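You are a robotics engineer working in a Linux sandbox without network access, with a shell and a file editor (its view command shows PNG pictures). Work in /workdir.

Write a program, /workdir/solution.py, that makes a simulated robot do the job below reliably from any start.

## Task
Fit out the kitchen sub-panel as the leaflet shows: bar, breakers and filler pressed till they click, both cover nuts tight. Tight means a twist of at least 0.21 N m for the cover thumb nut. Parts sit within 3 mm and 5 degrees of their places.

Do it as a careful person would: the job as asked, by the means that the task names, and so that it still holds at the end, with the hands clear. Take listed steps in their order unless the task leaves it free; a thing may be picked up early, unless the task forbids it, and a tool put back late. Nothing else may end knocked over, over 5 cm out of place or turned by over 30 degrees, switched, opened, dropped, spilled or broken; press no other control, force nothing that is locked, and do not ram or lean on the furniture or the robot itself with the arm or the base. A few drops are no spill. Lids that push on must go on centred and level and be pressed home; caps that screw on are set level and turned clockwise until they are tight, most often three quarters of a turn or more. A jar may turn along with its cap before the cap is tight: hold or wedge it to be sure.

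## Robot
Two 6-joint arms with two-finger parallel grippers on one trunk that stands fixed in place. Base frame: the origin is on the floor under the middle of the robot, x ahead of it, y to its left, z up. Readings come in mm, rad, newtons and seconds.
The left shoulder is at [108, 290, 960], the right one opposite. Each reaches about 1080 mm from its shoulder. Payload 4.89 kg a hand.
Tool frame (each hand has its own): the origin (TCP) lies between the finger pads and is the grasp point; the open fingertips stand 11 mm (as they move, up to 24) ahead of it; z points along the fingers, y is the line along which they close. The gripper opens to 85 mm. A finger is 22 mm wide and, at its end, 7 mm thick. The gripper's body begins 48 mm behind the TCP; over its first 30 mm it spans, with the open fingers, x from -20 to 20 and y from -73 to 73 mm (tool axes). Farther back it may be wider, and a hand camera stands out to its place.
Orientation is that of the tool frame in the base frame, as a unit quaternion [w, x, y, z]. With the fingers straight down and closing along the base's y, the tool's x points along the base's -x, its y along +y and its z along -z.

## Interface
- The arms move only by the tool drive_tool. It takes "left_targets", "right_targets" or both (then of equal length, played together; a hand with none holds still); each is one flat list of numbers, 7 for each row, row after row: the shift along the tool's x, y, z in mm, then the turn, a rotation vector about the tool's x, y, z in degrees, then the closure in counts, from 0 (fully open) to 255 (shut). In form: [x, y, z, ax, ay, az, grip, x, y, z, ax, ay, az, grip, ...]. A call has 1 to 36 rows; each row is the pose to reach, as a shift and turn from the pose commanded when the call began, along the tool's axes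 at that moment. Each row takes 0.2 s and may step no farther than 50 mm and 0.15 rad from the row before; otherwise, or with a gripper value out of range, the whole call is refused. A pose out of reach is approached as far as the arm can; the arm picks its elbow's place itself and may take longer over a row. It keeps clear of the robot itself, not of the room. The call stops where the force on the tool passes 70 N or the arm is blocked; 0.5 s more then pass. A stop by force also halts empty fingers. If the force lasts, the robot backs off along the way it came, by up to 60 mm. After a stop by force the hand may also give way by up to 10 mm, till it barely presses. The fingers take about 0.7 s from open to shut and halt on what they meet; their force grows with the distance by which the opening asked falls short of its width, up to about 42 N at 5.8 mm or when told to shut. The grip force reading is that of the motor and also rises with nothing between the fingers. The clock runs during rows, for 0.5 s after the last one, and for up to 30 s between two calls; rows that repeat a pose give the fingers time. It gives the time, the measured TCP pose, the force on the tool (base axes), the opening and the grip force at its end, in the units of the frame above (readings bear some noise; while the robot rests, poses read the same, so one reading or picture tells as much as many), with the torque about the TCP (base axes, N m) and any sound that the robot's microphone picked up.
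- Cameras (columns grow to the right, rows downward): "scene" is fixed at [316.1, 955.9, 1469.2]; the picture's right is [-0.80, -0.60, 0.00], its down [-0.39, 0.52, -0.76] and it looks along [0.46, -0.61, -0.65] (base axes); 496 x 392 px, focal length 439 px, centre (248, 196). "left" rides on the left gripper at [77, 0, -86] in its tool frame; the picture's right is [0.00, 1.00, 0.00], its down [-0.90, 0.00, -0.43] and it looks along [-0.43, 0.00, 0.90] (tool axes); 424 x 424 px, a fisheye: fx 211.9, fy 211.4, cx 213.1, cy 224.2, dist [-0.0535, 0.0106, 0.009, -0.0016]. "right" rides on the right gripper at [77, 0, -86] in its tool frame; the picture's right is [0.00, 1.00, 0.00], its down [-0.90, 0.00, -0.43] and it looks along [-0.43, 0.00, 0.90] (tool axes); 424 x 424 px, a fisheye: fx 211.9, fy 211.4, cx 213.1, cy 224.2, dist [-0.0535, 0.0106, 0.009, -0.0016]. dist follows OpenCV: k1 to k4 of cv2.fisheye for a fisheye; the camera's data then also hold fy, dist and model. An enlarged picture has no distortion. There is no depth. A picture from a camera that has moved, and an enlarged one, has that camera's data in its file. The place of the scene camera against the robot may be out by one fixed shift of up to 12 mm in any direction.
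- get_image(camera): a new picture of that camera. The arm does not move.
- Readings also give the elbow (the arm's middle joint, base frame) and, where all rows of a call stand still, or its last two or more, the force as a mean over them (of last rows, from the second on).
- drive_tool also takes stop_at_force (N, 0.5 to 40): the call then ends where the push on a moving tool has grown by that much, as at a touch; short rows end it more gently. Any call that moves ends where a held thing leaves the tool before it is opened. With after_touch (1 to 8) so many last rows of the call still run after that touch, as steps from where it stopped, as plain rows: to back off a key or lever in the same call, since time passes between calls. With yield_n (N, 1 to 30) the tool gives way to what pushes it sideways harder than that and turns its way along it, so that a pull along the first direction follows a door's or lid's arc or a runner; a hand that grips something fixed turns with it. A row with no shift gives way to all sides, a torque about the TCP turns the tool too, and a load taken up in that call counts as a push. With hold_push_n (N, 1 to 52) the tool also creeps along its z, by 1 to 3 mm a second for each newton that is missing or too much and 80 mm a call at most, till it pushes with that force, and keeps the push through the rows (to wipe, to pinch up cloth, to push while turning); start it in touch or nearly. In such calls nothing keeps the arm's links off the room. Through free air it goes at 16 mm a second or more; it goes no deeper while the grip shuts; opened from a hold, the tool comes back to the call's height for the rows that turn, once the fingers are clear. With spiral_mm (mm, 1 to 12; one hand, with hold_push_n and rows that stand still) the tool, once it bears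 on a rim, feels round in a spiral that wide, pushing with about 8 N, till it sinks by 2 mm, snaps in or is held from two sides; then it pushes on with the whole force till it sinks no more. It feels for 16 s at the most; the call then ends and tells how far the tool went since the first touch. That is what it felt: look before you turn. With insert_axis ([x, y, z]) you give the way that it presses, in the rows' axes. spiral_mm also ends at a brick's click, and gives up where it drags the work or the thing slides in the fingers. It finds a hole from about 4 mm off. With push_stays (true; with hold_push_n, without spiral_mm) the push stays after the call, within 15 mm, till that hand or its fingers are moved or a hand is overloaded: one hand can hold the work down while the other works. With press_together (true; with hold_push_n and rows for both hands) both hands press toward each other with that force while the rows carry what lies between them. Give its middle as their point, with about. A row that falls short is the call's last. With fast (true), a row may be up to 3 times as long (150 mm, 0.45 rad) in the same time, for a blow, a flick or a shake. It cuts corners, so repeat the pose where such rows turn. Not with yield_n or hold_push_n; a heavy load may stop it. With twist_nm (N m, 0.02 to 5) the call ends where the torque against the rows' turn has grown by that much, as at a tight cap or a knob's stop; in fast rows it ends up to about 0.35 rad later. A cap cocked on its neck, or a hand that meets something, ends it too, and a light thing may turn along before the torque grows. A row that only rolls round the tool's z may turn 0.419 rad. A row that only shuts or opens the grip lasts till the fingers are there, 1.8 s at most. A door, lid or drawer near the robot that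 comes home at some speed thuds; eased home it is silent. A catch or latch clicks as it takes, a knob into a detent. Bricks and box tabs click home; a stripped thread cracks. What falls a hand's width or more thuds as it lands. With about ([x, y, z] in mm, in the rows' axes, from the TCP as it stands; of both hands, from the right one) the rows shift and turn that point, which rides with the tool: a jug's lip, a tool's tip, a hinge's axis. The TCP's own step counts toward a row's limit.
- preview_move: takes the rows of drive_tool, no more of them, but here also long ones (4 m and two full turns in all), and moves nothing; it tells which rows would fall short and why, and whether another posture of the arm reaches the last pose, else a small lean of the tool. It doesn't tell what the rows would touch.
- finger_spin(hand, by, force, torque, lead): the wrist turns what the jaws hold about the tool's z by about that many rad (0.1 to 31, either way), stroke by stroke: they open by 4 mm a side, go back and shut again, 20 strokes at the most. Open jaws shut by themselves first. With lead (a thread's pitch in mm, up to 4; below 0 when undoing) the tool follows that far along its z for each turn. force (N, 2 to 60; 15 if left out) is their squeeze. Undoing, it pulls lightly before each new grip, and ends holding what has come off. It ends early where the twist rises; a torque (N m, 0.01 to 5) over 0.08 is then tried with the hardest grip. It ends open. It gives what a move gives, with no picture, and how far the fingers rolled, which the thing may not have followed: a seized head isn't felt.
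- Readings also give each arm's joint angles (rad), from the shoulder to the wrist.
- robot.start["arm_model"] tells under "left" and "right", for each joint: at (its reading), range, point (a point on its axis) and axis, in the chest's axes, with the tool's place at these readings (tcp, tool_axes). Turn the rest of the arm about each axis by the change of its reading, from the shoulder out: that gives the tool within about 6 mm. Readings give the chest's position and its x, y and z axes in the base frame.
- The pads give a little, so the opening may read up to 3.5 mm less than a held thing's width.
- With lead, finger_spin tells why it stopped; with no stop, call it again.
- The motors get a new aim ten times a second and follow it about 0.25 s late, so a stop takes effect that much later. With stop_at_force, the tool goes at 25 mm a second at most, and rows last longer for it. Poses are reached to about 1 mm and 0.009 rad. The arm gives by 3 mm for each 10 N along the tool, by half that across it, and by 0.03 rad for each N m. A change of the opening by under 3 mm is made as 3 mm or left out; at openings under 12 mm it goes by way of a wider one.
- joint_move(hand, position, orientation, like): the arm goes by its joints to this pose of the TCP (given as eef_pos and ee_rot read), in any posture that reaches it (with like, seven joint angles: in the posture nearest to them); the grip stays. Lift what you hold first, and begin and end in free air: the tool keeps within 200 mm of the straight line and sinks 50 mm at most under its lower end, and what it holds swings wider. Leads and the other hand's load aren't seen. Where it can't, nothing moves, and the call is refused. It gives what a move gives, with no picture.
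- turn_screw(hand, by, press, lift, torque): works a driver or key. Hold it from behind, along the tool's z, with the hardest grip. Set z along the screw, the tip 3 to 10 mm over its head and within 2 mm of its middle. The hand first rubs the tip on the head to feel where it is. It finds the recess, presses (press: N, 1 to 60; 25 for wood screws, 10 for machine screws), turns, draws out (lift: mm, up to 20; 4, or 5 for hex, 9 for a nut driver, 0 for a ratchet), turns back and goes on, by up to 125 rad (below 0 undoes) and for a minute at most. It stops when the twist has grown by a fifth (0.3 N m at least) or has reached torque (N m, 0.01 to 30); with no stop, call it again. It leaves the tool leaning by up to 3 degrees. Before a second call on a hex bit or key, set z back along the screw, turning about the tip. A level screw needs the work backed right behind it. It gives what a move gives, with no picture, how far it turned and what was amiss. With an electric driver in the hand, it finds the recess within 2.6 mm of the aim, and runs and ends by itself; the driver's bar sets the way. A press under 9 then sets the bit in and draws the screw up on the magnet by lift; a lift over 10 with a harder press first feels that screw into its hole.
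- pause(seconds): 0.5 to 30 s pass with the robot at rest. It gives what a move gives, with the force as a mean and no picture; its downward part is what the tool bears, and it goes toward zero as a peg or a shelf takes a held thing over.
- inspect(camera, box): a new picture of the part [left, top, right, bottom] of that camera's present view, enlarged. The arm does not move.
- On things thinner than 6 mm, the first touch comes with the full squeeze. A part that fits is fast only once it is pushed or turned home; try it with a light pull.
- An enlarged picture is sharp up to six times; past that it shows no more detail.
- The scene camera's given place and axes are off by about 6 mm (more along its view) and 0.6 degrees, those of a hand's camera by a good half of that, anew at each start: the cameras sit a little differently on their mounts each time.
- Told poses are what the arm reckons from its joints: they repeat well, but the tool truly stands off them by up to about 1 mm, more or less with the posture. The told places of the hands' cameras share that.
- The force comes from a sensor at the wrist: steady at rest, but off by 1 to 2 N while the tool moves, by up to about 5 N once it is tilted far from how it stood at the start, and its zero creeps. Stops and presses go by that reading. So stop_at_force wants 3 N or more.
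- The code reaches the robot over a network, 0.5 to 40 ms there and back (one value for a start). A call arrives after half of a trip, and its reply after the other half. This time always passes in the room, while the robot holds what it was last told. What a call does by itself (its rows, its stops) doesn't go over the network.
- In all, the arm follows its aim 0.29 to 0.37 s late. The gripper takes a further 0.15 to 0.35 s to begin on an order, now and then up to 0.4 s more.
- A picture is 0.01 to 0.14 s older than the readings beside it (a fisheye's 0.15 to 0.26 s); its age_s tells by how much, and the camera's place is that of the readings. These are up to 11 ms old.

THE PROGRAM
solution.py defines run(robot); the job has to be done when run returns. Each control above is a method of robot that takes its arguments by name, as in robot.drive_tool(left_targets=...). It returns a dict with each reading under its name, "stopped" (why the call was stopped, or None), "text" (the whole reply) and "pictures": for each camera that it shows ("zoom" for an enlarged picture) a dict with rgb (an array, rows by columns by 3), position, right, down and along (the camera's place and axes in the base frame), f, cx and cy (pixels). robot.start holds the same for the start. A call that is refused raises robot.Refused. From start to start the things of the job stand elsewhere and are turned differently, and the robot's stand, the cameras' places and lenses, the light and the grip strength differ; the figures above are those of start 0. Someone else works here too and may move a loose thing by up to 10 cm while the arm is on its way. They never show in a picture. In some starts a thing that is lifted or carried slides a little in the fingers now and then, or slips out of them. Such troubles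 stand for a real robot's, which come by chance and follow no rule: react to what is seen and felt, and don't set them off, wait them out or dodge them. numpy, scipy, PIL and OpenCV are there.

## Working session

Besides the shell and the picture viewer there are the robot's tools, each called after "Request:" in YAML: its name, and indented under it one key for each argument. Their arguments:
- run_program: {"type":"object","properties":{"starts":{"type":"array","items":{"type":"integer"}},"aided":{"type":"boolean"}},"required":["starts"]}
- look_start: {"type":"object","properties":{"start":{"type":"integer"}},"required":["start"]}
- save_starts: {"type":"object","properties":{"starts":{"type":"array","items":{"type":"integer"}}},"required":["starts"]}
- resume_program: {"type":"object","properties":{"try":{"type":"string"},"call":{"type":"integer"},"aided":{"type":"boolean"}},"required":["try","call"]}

Start 0 reads:
time: 0.0
left_eef_pos: [566.7, 463.5, 1104.0]
left_ee_rot: [0.0, 0.001, 1.0, 0.0]
left_force: [0.0, 0.0, 0.0]
left_ft_torque: [0.0, 0.0, 0.0]
left_grip_width: 85.2
left_gripper_force: 0.0
left_joint angles: [-0.353, 0.002, 0.0, 1.67, 1.67, 1.571, -0.353]
left_elbow: [63.1, 414.2, 1384.9]
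right_eef_pos: [559.8, -21.3, 1036.7]
right_ee_rot: [-0.001, 0.001, 1.0, 0.0]
right_force: [0.0, 0.0, 0.0]
right_ft_torque: [0.0, 0.0, 0.0]
right_grip_width: 85.2
right_gripper_force: 0.1
right_joint angles: [0.463, 0.34, 0.0, 1.442, 1.78, 1.569, 0.463]
right_elbow: [183.9, -351.3, 1360.9]
chest position: [0.1, 0.0, 960.1]
chest axes: [[1.0, -0.0004, 0.0], [0.0004, 1.0, 0.0], [0.0, 0.0, 1.0]]
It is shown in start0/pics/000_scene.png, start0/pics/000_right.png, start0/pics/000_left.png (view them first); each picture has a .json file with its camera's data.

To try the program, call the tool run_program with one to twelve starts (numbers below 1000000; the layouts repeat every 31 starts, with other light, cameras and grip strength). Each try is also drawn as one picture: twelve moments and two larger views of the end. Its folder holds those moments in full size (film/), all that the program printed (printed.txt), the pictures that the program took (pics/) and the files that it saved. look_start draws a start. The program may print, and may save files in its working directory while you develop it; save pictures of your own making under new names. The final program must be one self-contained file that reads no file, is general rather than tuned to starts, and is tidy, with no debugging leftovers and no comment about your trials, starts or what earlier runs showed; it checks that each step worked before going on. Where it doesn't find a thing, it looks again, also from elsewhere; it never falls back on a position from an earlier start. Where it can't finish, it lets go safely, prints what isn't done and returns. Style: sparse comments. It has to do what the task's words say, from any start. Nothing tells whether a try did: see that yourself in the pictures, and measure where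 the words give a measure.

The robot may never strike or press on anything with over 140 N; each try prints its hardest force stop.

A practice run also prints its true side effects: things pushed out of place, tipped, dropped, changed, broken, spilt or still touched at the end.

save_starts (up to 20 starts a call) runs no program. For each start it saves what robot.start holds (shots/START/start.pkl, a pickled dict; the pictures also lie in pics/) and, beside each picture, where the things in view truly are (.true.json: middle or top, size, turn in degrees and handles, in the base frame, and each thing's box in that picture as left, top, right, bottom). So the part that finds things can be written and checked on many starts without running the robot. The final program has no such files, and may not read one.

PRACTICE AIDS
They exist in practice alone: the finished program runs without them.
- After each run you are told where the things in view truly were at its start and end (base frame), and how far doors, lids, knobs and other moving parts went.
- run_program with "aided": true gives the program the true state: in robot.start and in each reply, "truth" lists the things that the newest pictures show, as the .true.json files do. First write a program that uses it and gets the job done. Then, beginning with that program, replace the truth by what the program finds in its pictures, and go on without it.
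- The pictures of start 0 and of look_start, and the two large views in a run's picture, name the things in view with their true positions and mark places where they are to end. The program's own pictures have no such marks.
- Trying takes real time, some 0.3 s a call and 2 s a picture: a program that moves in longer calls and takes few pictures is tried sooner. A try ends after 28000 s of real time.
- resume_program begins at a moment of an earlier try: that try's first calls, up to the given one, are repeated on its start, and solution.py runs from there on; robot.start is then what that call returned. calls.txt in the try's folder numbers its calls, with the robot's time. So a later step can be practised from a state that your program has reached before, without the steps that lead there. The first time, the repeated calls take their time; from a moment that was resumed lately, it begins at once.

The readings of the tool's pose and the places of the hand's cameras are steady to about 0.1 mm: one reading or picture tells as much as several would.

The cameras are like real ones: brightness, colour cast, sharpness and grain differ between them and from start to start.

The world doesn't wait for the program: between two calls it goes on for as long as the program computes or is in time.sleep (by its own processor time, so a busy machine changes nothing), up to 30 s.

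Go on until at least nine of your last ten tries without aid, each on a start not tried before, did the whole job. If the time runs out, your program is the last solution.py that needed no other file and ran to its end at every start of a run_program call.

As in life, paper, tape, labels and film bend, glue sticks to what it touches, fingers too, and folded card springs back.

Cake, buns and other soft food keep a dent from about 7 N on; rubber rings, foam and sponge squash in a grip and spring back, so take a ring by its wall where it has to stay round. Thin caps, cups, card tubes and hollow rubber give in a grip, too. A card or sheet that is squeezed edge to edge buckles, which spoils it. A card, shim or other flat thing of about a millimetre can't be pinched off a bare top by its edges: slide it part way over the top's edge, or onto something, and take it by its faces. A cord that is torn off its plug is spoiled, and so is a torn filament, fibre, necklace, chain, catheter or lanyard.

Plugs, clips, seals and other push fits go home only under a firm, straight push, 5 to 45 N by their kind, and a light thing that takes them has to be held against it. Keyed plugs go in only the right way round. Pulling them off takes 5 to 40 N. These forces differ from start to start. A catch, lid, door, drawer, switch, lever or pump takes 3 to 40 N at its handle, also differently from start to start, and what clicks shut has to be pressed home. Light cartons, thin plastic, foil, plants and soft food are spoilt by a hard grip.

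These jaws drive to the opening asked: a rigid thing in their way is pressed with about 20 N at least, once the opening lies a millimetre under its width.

```bash
cd /workdir; ls -laR . | head -50; cat start0/pics/*.json; nproc; free -g; python3 -V
```

```text
.:
total 16
drwxr-xr-x  4 agent agent 4096 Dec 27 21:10 .
drwxr-xr-x 22 root  root  4096 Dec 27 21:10 ..
drwxr-xr-x  2 agent agent 4096 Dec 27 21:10 pics
drwxr-xr-x  3 agent agent 4096 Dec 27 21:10 start0

./pics:
total 8
drwxr-xr-x 2 agent agent 4096 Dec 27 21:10 .
drwxr-xr-x 4 agent agent 4096 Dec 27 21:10 ..

./start0:
total 12
drwxr-xr-x 3 agent agent 4096 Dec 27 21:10 .
drwxr-xr-x 4 agent agent 4096 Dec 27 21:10 ..
drwxr-xr-x 2 agent agent 4096 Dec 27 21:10 pics

./start0/pics:
total 872
drwxr-xr-x 2 agent agent   4096 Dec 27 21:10 .
drwxr-xr-x 3 agent agent   4096 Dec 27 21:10 ..
-rw-r--r-- 1 agent agent    266 Jan  1  1970 000_left.json
-rw-r--r-- 1 agent agent 240468 Jan  1  1970 000_left.png
-rw-r--r-- 1 agent agent    265 Jan  1  1970 000_right.json
-rw-r--r-- 1 agent agent 283743 Jan  1  1970 000_right.png
-rw-r--r-- 1 agent agent    196 Jan  1  1970 000_scene.json
-rw-r--r-- 1 agent agent 340114 Jan  1  1970 000_scene.png
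{"position": [490.5, 463.4, 1189.3], "right": [0.0005, 1.0, 0.0002], "down": [0.9024, -0.0007, 0.4308], "along": [0.4308, 0.0, -0.9024], "f": 211.9, "cx": 213.1, "cy": 224.2, "fy": 211.4, "dist": [-0.0535, 0.0106, 0.009, -0.0016], "model": "fisheye", "age_s": 0.218}{"position": [482.1, -22.0, 1122.3], "right": [0.0011, 1.0, 0.0006], "down": [0.9028, -0.0014, 0.43], "along": [0.43, 0.0001, -0.9028], "f": 211.9, "cx": 213.1, "cy": 224.2, "fy": 211.4, "dist": [-0.0535, 0.0106, 0.009, -0.0016], "model": "fisheye", "age_s": 0.193}{"position": [316.1, 955.9, 1469.2], "right": [-0.7986, -0.6019, 0.0], "down": [-0.3894, 0.5167, -0.7625], "along": [0.4589, -0.6089, -0.647], "f": 439.2, "cx": 248.0, "cy": 196.0, "age_s": 0.029}2
               total        used        free      shared  buff/cache   available
Mem:               3           0           3           0           0           3
Swap:              0           0           0
Python 3.13.15
```

View /workdir/start0/pics/000_scene.png

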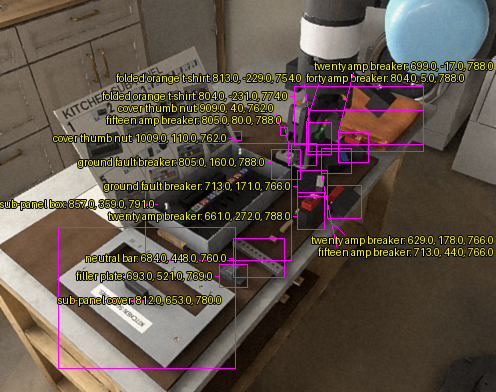

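View /workdir/start0/pics/000_right.png

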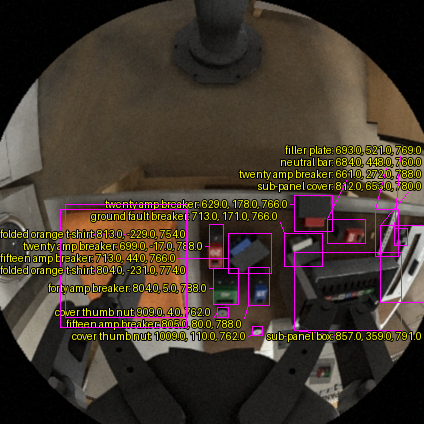

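View /workdir/start0/pics/000_left.png

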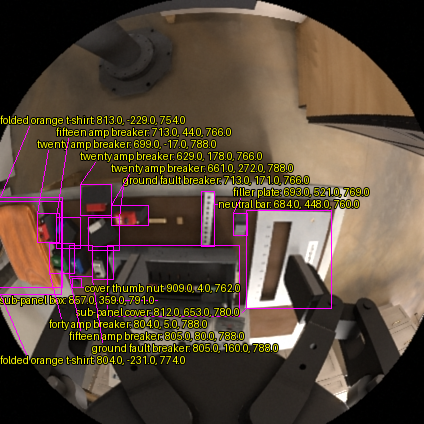

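Request:
save_starts:
  starts: [0,1,2,3,4,5,6,7,8,9,10,11,12,13,14,15]

```text
shots/0: start.pkl, pics/000_scene.true.json, pics/000_right.true.json, pics/000_left.true.json
shots/1: start.pkl, pics/000_scene.true.json, pics/000_right.true.json, pics/000_left.true.json
shots/2: start.pkl, pics/000_scene.true.json, pics/000_right.true.json, pics/000_left.true.json
shots/3: start.pkl, pics/000_scene.true.json, pics/000_right.true.json, pics/000_left.true.json
shots/4: start.pkl, pics/000_scene.true.json, pics/000_right.true.json, pics/000_left.true.json
shots/5: start.pkl, pics/000_scene.true.json, pics/000_right.true.json, pics/000_left.true.json
shots/6: start.pkl, pics/000_scene.true.json, pics/000_right.true.json, pics/000_left.true.json
shots/7: start.pkl, pics/000_scene.true.json, pics/000_right.true.json, pics/000_left.true.json
shots/8: start.pkl, pics/000_scene.true.json, pics/000_right.true.json, pics/000_left.true.json
shots/9: start.pkl, pics/000_scene.true.json, pics/000_right.true.json, pics/000_left.true.json
shots/10: start.pkl, pics/000_scene.true.json, pics/000_right.true.json, pics/000_left.true.json
shots/11: start.pkl, pics/000_scene.true.json, pics/000_right.true.json, pics/000_left.true.json
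shots/12: start.pkl, pics/000_scene.true.json, pics/000_right.true.json, pics/000_left.true.json
shots/13: start.pkl, pics/000_scene.true.json, pics/000_right.true.json, pics/000_left.true.json
shots/14: start.pkl, pics/000_scene.true.json, pics/000_right.true.json, pics/000_left.true.json
shots/15: start.pkl, pics/000_scene.true.json, pics/000_right.true.json, pics/000_left.true.json
```

Request:
save_starts:
  starts: [16,17,18,19,20,21,22,23,24,25,26,27,28,29,30]

```text
shots/16: start.pkl, pics/000_scene.true.json, pics/000_right.true.json, pics/000_left.true.json
shots/17: start.pkl, pics/000_scene.true.json, pics/000_right.true.json, pics/000_left.true.json
shots/18: start.pkl, pics/000_scene.true.json, pics/000_right.true.json, pics/000_left.true.json
shots/19: start.pkl, pics/000_scene.true.json, pics/000_right.true.json, pics/000_left.true.json
shots/20: start.pkl, pics/000_scene.true.json, pics/000_right.true.json, pics/000_left.true.json
shots/21: start.pkl, pics/000_scene.true.json, pics/000_right.true.json, pics/000_left.true.json
shots/22: start.pkl, pics/000_scene.true.json, pics/000_right.true.json, pics/000_left.true.json
shots/23: start.pkl, pics/000_scene.true.json, pics/000_right.true.json, pics/000_left.true.json
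shots/24: start.pkl, pics/000_scene.true.json, pics/000_right.true.json, pics/000_left.true.json
shots/25: start.pkl, pics/000_scene.true.json, pics/000_right.true.json, pics/000_left.true.json
shots/26: start.pkl, pics/000_scene.true.json, pics/000_right.true.json, pics/000_left.true.json
shots/27: start.pkl, pics/000_scene.true.json, pics/000_right.true.json, pics/000_left.true.json
shots/28: start.pkl, pics/000_scene.true.json, pics/000_right.true.json, pics/000_left.true.json
shots/29: start.pkl, pics/000_scene.true.json, pics/000_right.true.json, pics/000_left.true.json
shots/30: start.pkl, pics/000_scene.true.json, pics/000_right.true.json, pics/000_left.true.json
```

```bash
cd /workdir; ls shots/0 shots/0/pics; cat shots/0/pics/000_scene.true.json; echo; python3 -c "
import pickle
d=pickle.load(open('shots/0/start.pkl','rb'))
for k,v in d.items():
    if k=='pictures':
        for c,p in v.items(): print(c,{a:(b if a!='rgb' else b.shape) for a,b in p.items()})
    else: print(k,':',v)
"; pip list 2>/dev/null
```

```text
shots/0:
pics
start.pkl

shots/0/pics:
000_left.json
000_left.png
000_left.true.json
000_right.json
000_right.png
000_right.true.json
000_scene.json
000_scene.png
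000_scene.true.json
{"time_s": 0.0, "things": [{"name": "sub-panel box", "centre": [857.0, 359.0, 791.0], "size": [310.0, 190.0, 74.0], "yaw": -90.0, "tilt": 0, "foot_top_z": [754.0, 828.0], "box": [145, 143, 291, 260]}, {"name": "sub-panel cover", "centre": [812.0, 653.0, 780.0], "size": [310.0, 190.0, 28.0], "yaw": 0.0, "tilt": 0, "foot_top_z": [766.0, 794.0], "box": [58, 227, 235, 368]}, {"name": "forty amp breaker", "centre": [804.0, 5.0, 788.0], "size": [50.0, 74.0, 69.0], "yaw": -90.0, "tilt": 0, "foot_top_z": [754.0, 823.0], "box": [306, 122, 331, 154]}, {"name": "ground fault breaker", "centre": [713.0, 171.0, 766.0], "size": [25.0, 74.0, 69.0], "yaw": 26.0, "tilt": 90, "foot_top_z": [754.0, 779.0], "box": [297, 170, 327, 196]}, {"name": "twenty amp breaker", "centre": [661.0, 272.0, 788.0], "size": [25.0, 74.0, 69.0], "yaw": 0.0, "tilt": 0, "foot_top_z": [754.0, 823.0], "box": [297, 192, 324, 229]}, {"name": "fifteen amp breaker", "centre": [805.0, 80.0, 788.0], "size": [25.0, 74.0, 69.0], "yaw": -90.0, "tilt": 0, "foot_top_z": [754.0, 823.0], "box": [288, 143, 316, 165]}, {"name": "ground fault breaker", "centre": [805.0, 160.0, 788.0], "size": [25.0, 74.0, 69.0], "yaw": -90.0, "tilt": 0, "foot_top_z": [754.0, 823.0], "box": [271, 149, 300, 179]}, {"name": "twenty amp breaker", "centre": [629.0, 178.0, 766.0], "size": [25.0, 74.0, 69.0], "yaw": 180.0, "tilt": 72, "foot_top_z": [744.0, 789.0], "box": [327, 185, 361, 218]}, {"name": "twenty amp breaker", "centre": [699.0, -17.0, 788.0], "size": [25.0, 74.0, 69.0], "yaw": -90.0, "tilt": 0, "foot_top_z": [754.0, 823.0], "box": [338, 132, 368, 162]}, {"name": "fifteen amp breaker", "centre": [713.0, 44.0, 766.0], "size": [25.0, 74.0, 69.0], "yaw": 46.0, "tilt": 90, "foot_top_z": [754.0, 779.0], "box": [321, 148, 351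, 173]}, {"name": "neutral bar", "centre": [684.0, 448.0, 760.0], "size": [130.0, 12.0, 20.0], "yaw": -5.0, "tilt": 90, "foot_top_z": [754.0, 766.0], "box": [233, 238, 284, 277]}, {"name": "cover thumb nut", "centre": [1009.0, 110.0, 762.0], "size": [28.0, 28.0, 16.0], "yaw": 177.0, "tilt": 0, "foot_top_z": [754.0, 770.0], "box": [233, 131, 241, 140]}, {"name": "filler plate", "centre": [693.0, 521.0, 769.0], "size": [24.0, 54.0, 30.0], "yaw": -90.0, "tilt": 0, "foot_top_z": [754.0, 784.0], "box": [219, 264, 247, 287]}, {"name": "cover thumb nut", "centre": [909.0, 4.0, 762.0], "size": [28.0, 28.0, 16.0], "yaw": -90.0, "tilt": 0, "foot_top_z": [754.0, 770.0], "box": [280, 127, 287, 135]}, {"name": "folded orange t-shirt", "centre": [804.0, -231.0, 774.0], "size": [286.0, 372.0, 20.0], "yaw": -89.0, "tilt": 0, "foot_top_z": [765.0, 784.0], "box": [294, 86, 423, 144]}, {"name": "folded orange t-shirt", "centre": [813.0, -229.0, 754.0], "size": [286.0, 372.0, 20.0], "yaw": -91.0, "tilt": 0, "foot_top_z": [741.0, 767.0], "box": [308, 110, 423, 151]}]}
stopped : None
text : time: 0.0
left_eef_pos: [566.7, 463.5, 1104.0]
left_ee_rot: [0.0, 0.001, 1.0, 0.0]
left_force: [0.0, 0.0, 0.0]
left_ft_torque: [0.0, 0.0, 0.0]
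left_grip_width: 85.2
left_gripper_force: 0.0
left_joint angles: [-0.353, 0.002, 0.0, 1.67, 1.67, 1.571, -0.353]
left_elbow: [63.1, 414.2, 1384.9]
right_eef_pos: [559.8, -21.3, 1036.7]
right_ee_rot: [-0.001, 0.001, 1.0, 0.0]
right_force: [0.0, 0.0, 0.0]
right_ft_torque: [0.0, 0.0, 0.0]
right_grip_width: 85.2
right_gripper_force: 0.1
right_joint angles: [0.463, 0.34, 0.0, 1.442, 1.78, 1.569, 0.463]
right_elbow: [183.9, -351.3, 1360.9]
chest position: [0.1, 0.0, 960.1]
chest axes: [[1.0, -0.0004, 0.0], [0.0004, 1.0, 0.0], [0.0, 0.0, 1.0]]
time : 0.0
left_eef_pos : [566.7, 463.5, 1104.0]
left_ee_rot : [0.0, 0.001, 1.0, 0.0]
left_force : [0.0, 0.0, 0.0]
left_ft_torque : [0.0, 0.0, 0.0]
left_grip_width : 85.2
left_gripper_force : 0.0
left_joint angles : [-0.353, 0.002, 0.0, 1.67, 1.67, 1.571, -0.353]
left_elbow : [63.1, 414.2, 1384.9]
right_eef_pos : [559.8, -21.3, 1036.7]
right_ee_rot : [-0.001, 0.001, 1.0, 0.0]
right_force : [0.0, 0.0, 0.0]
right_ft_torque : [0.0, 0.0, 0.0]
right_grip_width : 85.2
right_gripper_force : 0.1
right_joint angles : [0.463, 0.34, 0.0, 1.442, 1.78, 1.569, 0.463]
right_elbow : [183.9, -351.3, 1360.9]
chest position : [0.1, 0.0, 960.1]
chest axes : [[1.0, -0.0004, 0.0], [0.0004, 1.0, 0.0], [0.0, 0.0, 1.0]]
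scene {'position': array([ 316.1,  955.9, 1469.2]), 'right': array([-0.7986, -0.6019,  0.    ]), 'down': array([-0.3894,  0.5167, -0.7625]), 'along': array([ 0.4589, -0.6089, -0.647 ]), 'f': 439.2, 'cx': 248.0, 'cy': 196.0, 'age_s': 0.029, 'rgb': (392, 496, 3)}
right {'position': array([ 482.1,  -22. , 1122.3]), 'right': array([1.1e-03, 1.0e+00, 6.0e-04]), 'down': array([ 0.9028, -0.0014,  0.43  ]), 'along': array([ 4.300e-01,  1.000e-04, -9.028e-01]), 'f': 211.9, 'cx': 213.1, 'cy': 224.2, 'fy': 211.4, 'dist': array([-0.0535,  0.0106,  0.009 , -0.0016]), 'model': 'fisheye', 'age_s': 0.193, 'rgb': (424, 424, 3)}
left {'position': array([ 490.5,  463.4, 1189.3]), 'right': array([5.e-04, 1.e+00, 2.e-04]), 'down': array([ 9.024e-01, -7.000e-04,  4.308e-01]), 'along': array([ 0.4308,  0.    , -0.9024]), 'f': 211.9, 'cx': 213.1, 'cy': 224.2, 'fy': 211.4, 'dist': array([-0.0535,  0.0106,  0.009 , -0.0016]), 'model': 'fisheye', 'age_s': 0.218, 'rgb': (424, 424, 3)}
arm_model : {'left': {'at': [-0.35273, 0.00087, 0.0, 1.66976, 1.67063, 1.57097, -0.35343], 'range': [[-2.96706, 2.96706], [-1.65806, 1.95477], [0.0, 0.0], [0.03491, 2.86234], [-1.15192, 4.76475], [-2.96706, 2.96706], [-3.05433, 3.05433]], 'point': [[60.0, 420.0, 0.0], [107.7, 290.5, 0.0], [107.7, 290.5, 0.0], [62.8, 413.6, 425.0], [428.8, 548.3, 385.9], [472.7, 429.1, 385.9], [566.5, 463.7, 285.9]], 'axis': [[0.0, 0.0, -1.0], [-0.3455, 0.9384, 0.0], [0.0, 0.0, 0.0], [-0.3455, 0.9384, 0.0], [0.3455, -0.9384, 0.0], [0.9384, 0.3455, -0.0001], [0.0001, -0.0001, 1.0]], 'slides': [False, False, False, False, False, False, False], 'tcp': [566.5, 463.7, 143.9], 'tool_axes': [[-1.0, 0.0006, 0.0001], [0.0006, 1.0, 0.0001], [-0.0001, 0.0001, -1.0]]}, 'right': {'at': [0.46181, 0.34034, 0.0, 1.44077, 1.78058, 1.56975, 0.46304], 'range':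 [[-2.96706, 2.96706], [-1.65806, 1.95477], [0.0, 0.0], [0.03491, 2.86234], [-1.15192, 4.76475], [-2.96706, 2.96706], [-3.05433, 3.05433]], 'point': [[60.0, -420.0, 0.0], [-1.5, -296.5, 0.0], [-1.5, -296.5, 0.0], [183.9, -350.5, 400.6], [527.1, -179.7, 318.7], [470.5, -66.0, 318.7], [559.9, -21.4, 218.6]], 'axis': [[0.0, 0.0, 1.0], [-0.4456, 0.8952, 0.0], [0.0, 0.0, 0.0], [-0.4456, 0.8952, 0.0], [0.4456, -0.8952, 0.0], [-0.8952, -0.4456, 0.0006], [-0.001, 0.0006, -1.0]], 'slides': [False, False, False, False, False, False, False], 'tcp': [559.8, -21.3, 76.6], 'tool_axes': [[-1.0, 0.0011, 0.001], [0.0011, 1.0, 0.0006], [-0.001, 0.0006, -1.0]]}}
```

```bash
cd /workdir; mkdir -p tmp; cat > tmp/mont.py <<'E'
import sys,cv2,numpy as np
def mont(files,cols,out,scale=1.0,labels=None):
    ims=[cv2.imread(f) if isinstance(f,str) else f for f in files]
    ims=[cv2.resize(i,None,fx=scale,fy=scale,interpolation=cv2.INTER_CUBIC if scale>1 else cv2.INTER_AREA) for i in ims]
    h=max(i.shape[0] for i in ims);w=max(i.shape[1] for i in ims)
    rows=(len(ims)+cols-1)//cols
    M=np.zeros((rows*h,cols*w,3),np.uint8)
    for k,i in enumerate(ims):
        i=i.copy()
        if labels: cv2.putText(i,str(labels[k]),(3,14),0,0.5,(0,255,255),1)
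        M[k//cols*h:k//cols*h+i.shape[0],k%cols*w:k%cols*w+i.shape[1]]=i
    cv2.imwrite(out,M)
if __name__=='__main__':
    fs=sys.argv[4:]
    mont(fs,int(sys.argv[2]),sys.argv[1],float(sys.argv[3]),[f.split('/')[-1][:-4] for f in fs])
E
python3 -c "
import sys; sys.path.insert(0,'tmp')
from mont import mont
mont([f'shots/{i}/pics/000_scene.png' for i in range(12)],4,'tmp/m.png',1,list(range(12)))
mont([f'shots/0/pics/000_scene.png'],1,'tmp/m2.png',2.5)
"
python3 - <<'E'
import json,pickle
for i in range(31):
    th={}
    for c in ['scene','left','right']:
        for t in json.load(open(f'/workdir/shots/{i}/pics/000_{c}.true.json'))['things']:
            th[(t['name'],tuple(t['centre']))]=t
    d=pickle.load(open(f'/workdir/shots/{i}/start.pkl','rb'))
    print('==',i,d['left_eef_pos'],d['right_eef_pos'],d['pictures']['scene']['position'],d['chest position'])
    if i<6:
      for t in th.values(): print('  ',t['name'],t['centre'],t['size'],t['yaw'],t['tilt'],t['foot_top_z'])
    else:
      print('   ',[ (t['name'][:15],t['centre'],t['yaw']) for t in th.values() if 'sub-panel' in t['name']])
E
```

```text
== 0 [566.7, 463.5, 1104.0] [559.8, -21.3, 1036.7] [ 316.1  955.9 1469.2] [0.1, 0.0, 960.1]
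   sub-panel box [857.0, 359.0, 791.0] [310.0, 190.0, 74.0] -90.0 0 [754.0, 828.0]
   sub-panel cover [812.0, 653.0, 780.0] [310.0, 190.0, 28.0] 0.0 0 [766.0, 794.0]
   forty amp breaker [804.0, 5.0, 788.0] [50.0, 74.0, 69.0] -90.0 0 [754.0, 823.0]
   ground fault breaker [713.0, 171.0, 766.0] [25.0, 74.0, 69.0] 26.0 90 [754.0, 779.0]
   twenty amp breaker [661.0, 272.0, 788.0] [25.0, 74.0, 69.0] 0.0 0 [754.0, 823.0]
   fifteen amp breaker [805.0, 80.0, 788.0] [25.0, 74.0, 69.0] -90.0 0 [754.0, 823.0]
   ground fault breaker [805.0, 160.0, 788.0] [25.0, 74.0, 69.0] -90.0 0 [754.0, 823.0]
   twenty amp breaker [629.0, 178.0, 766.0] [25.0, 74.0, 69.0] 180.0 72 [744.0, 789.0]
   twenty amp breaker [699.0, -17.0, 788.0] [25.0, 74.0, 69.0] -90.0 0 [754.0, 823.0]
   fifteen amp breaker [713.0, 44.0, 766.0] [25.0, 74.0, 69.0] 46.0 90 [754.0, 779.0]
   neutral bar [684.0, 448.0, 760.0] [130.0, 12.0, 20.0] -5.0 90 [754.0, 766.0]
   cover thumb nut [1009.0, 110.0, 762.0] [28.0, 28.0, 16.0] 177.0 0 [754.0, 770.0]
   filler plate [693.0, 521.0, 769.0] [24.0, 54.0, 30.0] -90.0 0 [754.0, 784.0]
   cover thumb nut [909.0, 4.0, 762.0] [28.0, 28.0, 16.0] -90.0 0 [754.0, 770.0]
   folded orange t-shirt [804.0, -231.0, 774.0] [286.0, 372.0, 20.0] -89.0 0 [765.0, 784.0]
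   folded orange t-shirt [813.0, -229.0, 754.0] [286.0, 372.0, 20.0] -91.0 0 [741.0, 767.0]
== 1 [408.6, 435.7, 1113.4] [555.6, -76.8, 1013.9] [ 512.1 1027.5 1540.9] [0.1, -0.1, 960.0]
   sub-panel box [844.0, 349.0, 791.0] [310.0, 190.0, 74.0] -90.0 0 [754.0, 828.0]
   sub-panel cover [800.0, 643.0, 780.0] [310.0, 190.0, 28.0] 0.0 0 [766.0, 794.0]
   forty amp breaker [791.0, -5.0, 788.0] [50.0, 74.0, 69.0] -90.0 0 [754.0, 823.0]
   ground fault breaker [640.0, 200.0, 766.0] [25.0, 74.0, 69.0] 173.0 90 [754.0, 779.0]
   twenty amp breaker [687.0, 30.0, 788.0] [25.0, 74.0, 69.0] -90.0 0 [754.0, 823.0]
   fifteen amp breaker [792.0, 70.0, 788.0] [25.0, 74.0, 69.0] -90.0 0 [754.0, 823.0]
   ground fault breaker [793.0, 150.0, 788.0] [25.0, 74.0, 69.0] -90.0 0 [754.0, 823.0]
   twenty amp breaker [670.0, 84.0, 766.0] [25.0, 74.0, 69.0] 84.0 90 [754.0, 779.0]
   twenty amp breaker [686.0, -27.0, 788.0] [25.0, 74.0, 69.0] -90.0 0 [754.0, 823.0]
   fifteen amp breaker [898.0, 134.0, 788.0] [25.0, 74.0, 69.0] -90.0 0 [754.0, 823.0]
   neutral bar [655.0, 367.0, 765.0] [130.0, 12.0, 20.0] -59.0 90 [754.0, 777.0]
   cover thumb nut [690.0, 204.0, 762.0] [28.0, 28.0, 16.0] 14.0 0 [754.0, 770.0]
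   filler plate [658.0, 484.0, 766.0] [24.0, 54.0, 30.0] -119.0 90 [754.0, 778.0]
   cover thumb nut [995.0, -8.0, 762.0] [28.0, 28.0, 16.0] 62.0 0 [754.0, 770.0]
   folded orange t-shirt [804.0, -231.0, 774.0] [286.0, 372.0, 20.0] -89.0 0 [765.0, 784.0]
   folded orange t-shirt [813.0, -228.0, 754.0] [286.0, 372.0, 20.0] -91.0 0 [741.0, 767.0]
== 2 [589.6, 443.5, 1076.5] [471.9, -43.7, 1100.9] [  98.3 1228.7 1609.3] [-0.2, 0.0, 959.8]
   sub-panel box [846.0, 346.0, 791.0] [310.0, 190.0, 74.0] -90.0 0 [754.0, 828.0]
   sub-panel cover [799.0, 639.0, 780.0] [310.0, 190.0, 28.0] 0.0 0 [766.0, 794.0]
   forty amp breaker [795.0, -9.0, 788.0] [50.0, 74.0, 69.0] -90.0 0 [754.0, 823.0]
   ground fault breaker [691.0, 141.0, 788.0] [25.0, 74.0, 69.0] -90.0 0 [754.0, 823.0]
   twenty amp breaker [691.0, 26.0, 788.0] [25.0, 74.0, 69.0] -90.0 0 [754.0, 823.0]
   fifteen amp breaker [796.0, 66.0, 788.0] [25.0, 74.0, 69.0] -90.0 0 [754.0, 823.0]
   ground fault breaker [796.0, 146.0, 788.0] [25.0, 74.0, 69.0] -90.0 0 [754.0, 823.0]
   twenty amp breaker [691.0, 83.0, 788.0] [25.0, 74.0, 69.0] -90.0 0 [754.0, 823.0]
   twenty amp breaker [661.0, 193.0, 766.0] [25.0, 74.0, 69.0] 67.0 90 [754.0, 779.0]
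   fifteen amp breaker [901.0, 131.0, 788.0] [25.0, 74.0, 69.0] -90.0 0 [754.0, 823.0]
   neutral bar [652.0, 315.0, 765.0] [130.0, 12.0, 20.0] -123.0 98 [752.0, 778.0]
   cover thumb nut [994.0, 39.0, 762.0] [28.0, 28.0, 16.0] 180.0 0 [754.0, 770.0]
   filler plate [670.0, 453.0, 766.0] [24.0, 54.0, 30.0] -173.0 90 [754.0, 778.0]
   cover thumb nut [900.0, -9.0, 762.0] [28.0, 28.0, 16.0] -90.0 0 [754.0, 770.0]
== 3 [527.8, 547.5, 1074.7] [559.2, -36.3, 1043.9] [ 228.1 1289.8 1622. ] [0.0, -0.1, 959.8]
   sub-panel box [846.0, 346.0, 791.0] [310.0, 190.0, 74.0] -90.0 0 [754.0, 828.0]
   sub-panel cover [799.0, 639.0, 780.0] [310.0, 190.0, 28.0] 0.0 0 [766.0, 794.0]
   forty amp breaker [795.0, -9.0, 788.0] [50.0, 74.0, 69.0] -90.0 0 [754.0, 823.0]
   ground fault breaker [667.0, 167.0, 766.0] [25.0, 74.0, 69.0] -87.0 90 [754.0, 779.0]
   twenty amp breaker [691.0, 26.0, 788.0] [25.0, 74.0, 69.0] -90.0 0 [754.0, 823.0]
   fifteen amp breaker [635.0, 265.0, 767.0] [25.0, 74.0, 69.0] 180.0 88 [753.0, 781.0]
   ground fault breaker [796.0, 146.0, 788.0] [25.0, 74.0, 69.0] -90.0 0 [754.0, 823.0]
   twenty amp breaker [691.0, 83.0, 788.0] [25.0, 74.0, 69.0] -90.0 0 [754.0, 823.0]
   twenty amp breaker [690.0, -32.0, 788.0] [25.0, 74.0, 69.0] -90.0 0 [754.0, 823.0]
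   fifteen amp breaker [901.0, 131.0, 788.0] [25.0, 74.0, 69.0] -90.0 0 [754.0, 823.0]
   neutral bar [691.0, 407.0, 765.0] [130.0, 12.0, 20.0] -120.0 92 [754.0, 777.0]
   cover thumb nut [901.0, 56.0, 762.0] [28.0, 28.0, 16.0] -90.0 0 [754.0, 770.0]
   filler plate [681.0, 506.0, 769.0] [24.0, 54.0, 30.0] -90.0 0 [754.0, 784.0]
   cover thumb nut [999.0, 84.0, 762.0] [28.0, 28.0, 16.0] 87.0 0 [754.0, 770.0]
   folded orange t-shirt [804.0, -231.0, 774.0] [286.0, 372.0, 20.0] -89.0 0 [765.0, 784.0]
   folded orange t-shirt [813.0, -229.0, 754.0] [286.0, 372.0, 20.0] -91.0 0 [741.0, 767.0]
== 4 [467.6, 516.9, 1061.3] [556.9, -62.6, 1103.3] [ 519.9 1063.7 1505.9] [-0.0, 0.1, 959.9]
   sub-panel box [854.0, 367.0, 791.0] [310.0, 190.0, 74.0] -89.0 0 [754.0, 828.0]
   sub-panel cover [805.0, 659.0, 780.0] [310.0, 190.0, 28.0] 1.0 0 [766.0, 794.0]
   forty amp breaker [808.0, 11.0, 788.0] [50.0, 74.0, 69.0] -89.0 0 [754.0, 823.0]
   ground fault breaker [653.0, 196.0, 766.0] [25.0, 74.0, 69.0] 105.0 90 [754.0, 779.0]
   twenty amp breaker [702.0, 45.0, 788.0] [25.0, 74.0, 69.0] -89.0 0 [754.0, 823.0]
   fifteen amp breaker [807.0, 86.0, 788.0] [25.0, 74.0, 69.0] -89.0 0 [754.0, 823.0]
   ground fault breaker [806.0, 166.0, 788.0] [25.0, 74.0, 69.0] -89.0 0 [754.0, 823.0]
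   twenty amp breaker [727.0, 122.0, 766.0] [25.0, 74.0, 69.0] 22.0 90 [754.0, 779.0]
   twenty amp breaker [657.0, 4.0, 766.0] [25.0, 74.0, 69.0] -175.0 90 [754.0, 779.0]
   fifteen amp breaker [911.0, 152.0, 788.0] [25.0, 74.0, 69.0] -89.0 0 [754.0, 823.0]
   neutral bar [691.0, 326.0, 768.0] [130.0, 12.0, 20.0] -40.0 85 [754.0, 782.0]
   cover thumb nut [1010.0, 31.0, 762.0] [28.0, 28.0, 16.0] 8.0 0 [754.0, 770.0]
   filler plate [682.0, 494.0, 766.0] [24.0, 54.0, 30.0] 131.0 90 [754.0, 778.0]
   cover thumb nut [661.0, 149.0, 762.0] [28.0, 28.0, 16.0] -36.0 0 [754.0, 770.0]
   folded orange t-shirt [804.0, -231.0, 774.0] [286.0, 372.0, 20.0] -89.0 0 [765.0, 784.0]
== 5 [543.5, 570.2, 1102.5] [559.9, 28.6, 1087.7] [ 240.1 1078.1 1402.6] [-0.1, 0.0, 960.0]
   sub-panel box [845.0, 396.0, 791.0] [310.0, 190.0, 74.0] -90.0 0 [754.0, 828.0]
   sub-panel cover [799.0, 689.0, 780.0] [310.0, 190.0, 28.0] 0.0 0 [766.0, 794.0]
   forty amp breaker [795.0, 41.0, 788.0] [50.0, 74.0, 69.0] -90.0 0 [754.0, 823.0]
   ground fault breaker [652.0, 256.0, 766.0] [25.0, 74.0, 69.0] -95.0 90 [754.0, 779.0]
   twenty amp breaker [690.0, 76.0, 788.0] [25.0, 74.0, 69.0] -90.0 0 [754.0, 823.0]
   fifteen amp breaker [795.0, 116.0, 788.0] [25.0, 74.0, 69.0] -90.0 0 [754.0, 823.0]
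   ground fault breaker [795.0, 196.0, 788.0] [25.0, 74.0, 69.0] -90.0 0 [754.0, 823.0]
   twenty amp breaker [690.0, 133.0, 788.0] [25.0, 74.0, 69.0] -90.0 0 [754.0, 823.0]
   twenty amp breaker [650.0, 23.0, 766.0] [25.0, 74.0, 69.0] 62.0 90 [754.0, 779.0]
   fifteen amp breaker [900.0, 181.0, 788.0] [25.0, 74.0, 69.0] -90.0 0 [754.0, 823.0]
   neutral bar [690.0, 441.0, 766.0] [130.0, 12.0, 20.0] 62.0 90 [754.0, 779.0]
   cover thumb nut [644.0, 191.0, 762.0] [28.0, 28.0, 16.0] 105.0 0 [754.0, 770.0]
   filler plate [680.0, 556.0, 769.0] [24.0, 54.0, 30.0] -90.0 0 [754.0, 784.0]
   cover thumb nut [900.0, 41.0, 762.0] [28.0, 28.0, 16.0] -90.0 0 [754.0, 770.0]
   folded orange t-shirt [804.0, -181.0, 774.0] [286.0, 372.0, 20.0] -89.0 0 [765.0, 784.0]
== 6 [590.4, 455.9, 1079.8] [472.8, -37.2, 1111.5] [ 297.2  922.9 1555.8] [0.0, 0.1, 959.9]
    [('sub-panel box', [853.0, 371.0, 791.0], -89.0), ('sub-panel cover', [800.0, 663.0, 780.0], 1.0)]
== 7 [536.9, 480.1, 1010.8] [555.2, -74.9, 1077.4] [ 531.6 1122.  1464.7] [-0.1, -0.1, 960.0]
    [('sub-panel box', [858.0, 357.0, 791.0], -91.0), ('sub-panel cover', [816.0, 651.0, 780.0], -1.0)]
== 8 [466.1, 387.2, 1026.2] [560.1, -18.5, 1020.1] [ 299.7 1312.9 1677.6] [0.1, 0.1, 960.2]
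    [('sub-panel box', [855.0, 355.0, 791.0], -90.0), ('sub-panel cover', [805.0, 647.0, 780.0], 0.0)]
== 9 [433.0, 418.8, 1038.8] [559.7, -24.2, 1097.9] [ 486.7 1072.4 1472.9] [-0.0, -0.1, 960.1]
    [('sub-panel box', [846.0, 346.0, 791.0], -90.0), ('sub-panel cover', [799.0, 639.0, 780.0], 0.0)]
== 10 [486.1, 546.9, 1075.5] [554.6, -75.0, 1065.6] [ 544.1 1052.7 1484.9] [0.0, 0.0, 959.9]
    [('sub-panel box', [856.0, 355.0, 791.0], -91.0), ('sub-panel cover', [814.0, 649.0, 780.0], -1.0)]
== 11 [473.7, 369.9, 1076.0] [558.0, -54.4, 1045.2] [ 338.7 1074.5 1447.3] [-0.0, 0.0, 960.1]
    [('sub-panel box', [850.0, 380.0, 791.0], -90.0), ('sub-panel cover', [805.0, 673.0, 780.0], 0.0)]
== 12 [439.3, 434.2, 1074.2] [555.8, -69.5, 1015.3] [ 306.6 1139.2 1888.6] [-0.0, 0.0, 960.0]
    [('sub-panel box', [857.0, 357.0, 791.0], -89.0), ('sub-panel cover', [805.0, 649.0, 780.0], 1.0)]
== 13 [475.2, 472.4, 1069.7] [553.2, -87.6, 1094.0] [ 514.4  948.9 1623.7] [-0.2, -0.1, 960.0]
    [('sub-panel box', [894.0, 359.0, 791.0], -90.0), ('sub-panel cover', [847.0, 652.0, 780.0], 0.0)]
== 14 [444.2, 419.9, 1026.4] [558.5, -45.9, 1043.6] [ 467.   905.5 1643. ] [0.1, 0.1, 959.9]
    [('sub-panel box', [896.0, 346.0, 791.0], -90.0), ('sub-panel cover', [849.0, 639.0, 780.0], 0.0)]
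== 15 [588.8, 542.5, 1098.0] [557.1, -63.2, 1075.1] [ 276.2  -52.6 1676.3] [0.1, 0.1, 960.1]
    [('sub-panel box', [850.0, 360.0, 791.0], -91.0), ('sub-panel cover', [810.0, 654.0, 780.0], -1.0)]
== 16 [450.6, 416.9, 1048.9] [559.9, -33.2, 1032.6] [ 279.6 1062.3 1389.9] [0.1, 0.1, 960.1]
    [('sub-panel box', [846.0, 346.0, 791.0], -90.0), ('sub-panel cover', [799.0, 639.0, 780.0], 0.0)]
== 17 [612.2, 512.0, 1114.3] [560.2, 15.8, 1054.9] [ 260.4  948.9 1508.6] [0.0, -0.1, 959.8]
    [('sub-panel box', [857.0, 363.0, 791.0], -88.0), ('sub-panel cover', [801.0, 654.0, 780.0], 2.0)]
== 18 [449.3, 425.0, 1082.2] [560.3, 9.0, 1050.7] [ 303.7 1298.4 1717.2] [0.1, 0.1, 960.1]
    [('sub-panel box', [858.0, 361.0, 791.0], -89.0), ('sub-panel cover', [808.0, 653.0, 780.0], 1.0)]
== 19 [513.6, 481.6, 1064.0] [552.9, -91.8, 1058.1] [ 512.3  845.8 1673.4] [0.1, -0.1, 960.1]
    [('sub-panel box', [846.0, 346.0, 791.0], -90.0), ('sub-panel cover', [799.0, 639.0, 780.0], 0.0)]
== 20 [483.2, 493.0, 1110.5] [557.8, -51.8, 1041.5] [ 386.1  844.8 1660.9] [0.2, 0.2, 959.9]
    [('sub-panel box', [900.0, 362.0, 791.0], -91.0), ('sub-panel cover', [859.0, 656.0, 780.0], -1.0)]
== 21 [574.5, 508.3, 1093.1] [560.2, 18.8, 1031.1] [ 427.4 1055.9 1505.4] [-0.0, -0.2, 959.8]
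    [('sub-panel box', [846.0, 346.0, 791.0], -90.0), ('sub-panel cover', [799.0, 639.0, 780.0], 0.0)]
== 22 [611.4, 439.1, 1033.9] [558.7, -41.6, 1049.8] [ 413.7  223.7 1793.1] [0.1, 0.1, 960.2]
    [('sub-panel box', [846.0, 346.0, 791.0], -90.0), ('sub-panel cover', [799.0, 639.0, 780.0], 0.0)]
== 23 [618.4, 518.8, 1031.4] [474.3, -7.4, 1097.2] [ 440.9  143.9 1817.5] [-0.0, 0.0, 960.0]
    [('sub-panel box', [846.0, 346.0, 791.0], -90.0), ('sub-panel cover', [799.0, 639.0, 780.0], 0.0)]
== 24 [583.8, 505.1, 1107.9] [560.4, -7.3, 1044.5] [ 519.7 1083.1 1482.1] [-0.2, -0.1, 959.9]
    [('sub-panel box', [846.0, 358.0, 791.0], -91.0), ('sub-panel cover', [802.0, 652.0, 780.0], -1.0)]
== 25 [481.9, 361.8, 1058.1] [560.0, 14.6, 1070.6] [ 248.3 1172.  1792.3] [0.0, -0.1, 960.1]
    [('sub-panel box', [846.0, 346.0, 791.0], -90.0), ('sub-panel cover', [799.0, 639.0, 780.0], 0.0)]
== 26 [437.2, 475.6, 1044.4] [557.9, -52.6, 1052.0] [ 288.  1049.9 1937.5] [-0.1, -0.1, 959.9]
    [('sub-panel box', [851.0, 363.0, 791.0], -90.0), ('sub-panel cover', [803.0, 656.0, 780.0], 0.0)]
== 27 [457.5, 392.2, 1043.4] [426.5, -505.0, 1111.6] [ 218.2 -612.3 2141.6] [0.3, 0.1, 960.0]
    [('sub-panel box', [907.0, 352.0, 791.0], -90.0), ('sub-panel cover', [860.0, 645.0, 780.0], 0.0)]
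== 28 [452.1, 441.7, 1065.8] [555.1, -75.8, 1097.8] [ 427.4  871.8 1713.9] [-0.1, 0.1, 960.0]
    [('sub-panel box', [857.0, 369.0, 791.0], -92.0), ('sub-panel cover', [822.0, 663.0, 780.0], -2.0)]
== 29 [457.4, 385.9, 1013.9] [474.7, 1.1, 1100.5] [ 271.1 1146.7 1858.9] [0.0, 0.1, 959.9]
    [('sub-panel box', [852.0, 372.0, 791.0], -91.0), ('sub-panel cover', [809.0, 666.0, 780.0], -1.0)]
== 30 [473.1, 473.2, 1076.3] [553.8, -86.2, 1073.9] [ 432.   859.7 1709.9] [-0.0, 0.0, 960.0]
    [('sub-panel box', [854.0, 358.0, 791.0], -90.0), ('sub-panel cover', [807.0, 651.0, 780.0], 0.0)]
```

View /workdir/tmp/m.png

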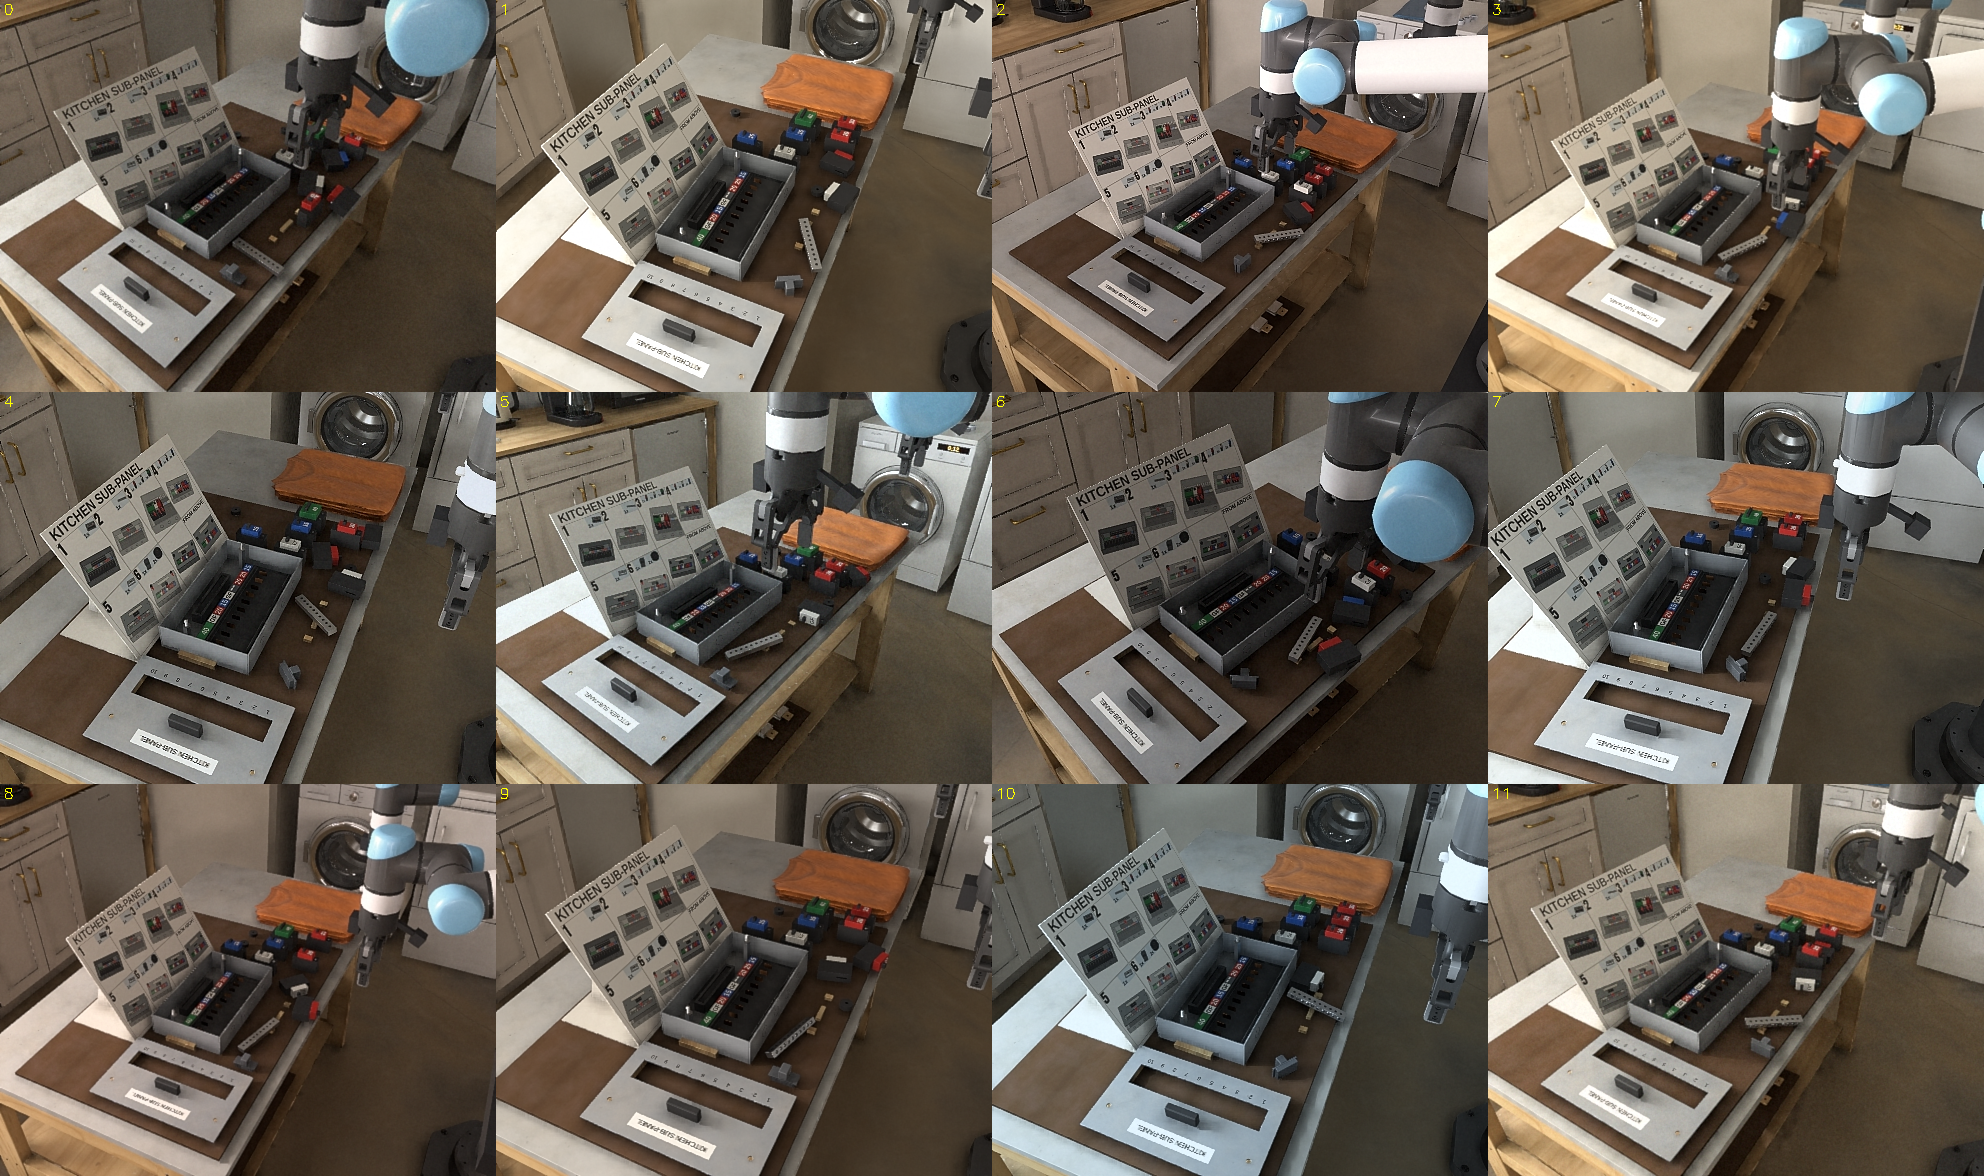

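View /workdir/tmp/m2.png

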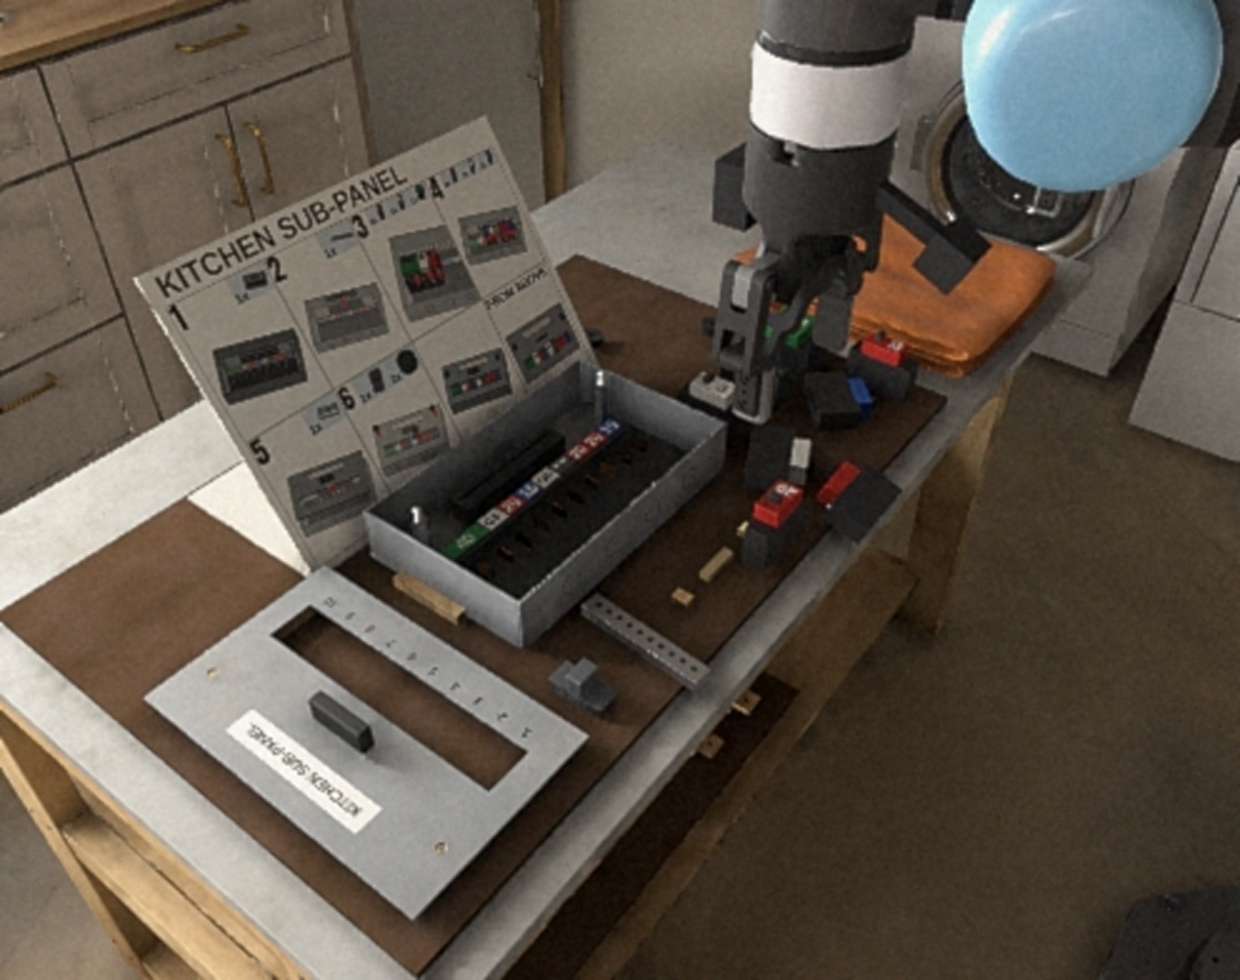

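```bash
cd /workdir; cat > solution.py <<'E'
import numpy as np, cv2
from scipy.spatial.transform import Rotation as Rot
def save(n,p): cv2.imwrite(n+'.png',p['rgb'][:,:,::-1])
def quat(R):
    x,y,z,w=Rot.from_matrix(R).as_quat(); return [w,x,y,z]
DOWN=np.diag([-1.,1,-1])
def run(robot):
    print(robot.start.get('truth'))
    print([m for m in dir(robot) if not m.startswith('_')])
    # camera looks at the leaflet
    R=Rot.from_euler('y',-25,degrees=True).as_matrix()@DOWN
    r=robot.joint_move(hand='left',position=[800,360,1080],orientation=quat(R))
    print(r['text'])
    r=robot.get_image(camera='left'); print(r['text']); print({k:v for k,v in r['pictures']['left'].items() if k!='rgb'})
    for box in ([110,110,320,320],[110,130,215,235],[210,130,315,235],[110,200,215,305],[210,200,315,305]):
        r=robot.inspect(camera='left',box=box); print(r['text'])
        print({k:(v if k!='rgb' else v.shape) for k,v in r['pictures']['zoom'].items()})
E
```

```text
(no output)
```

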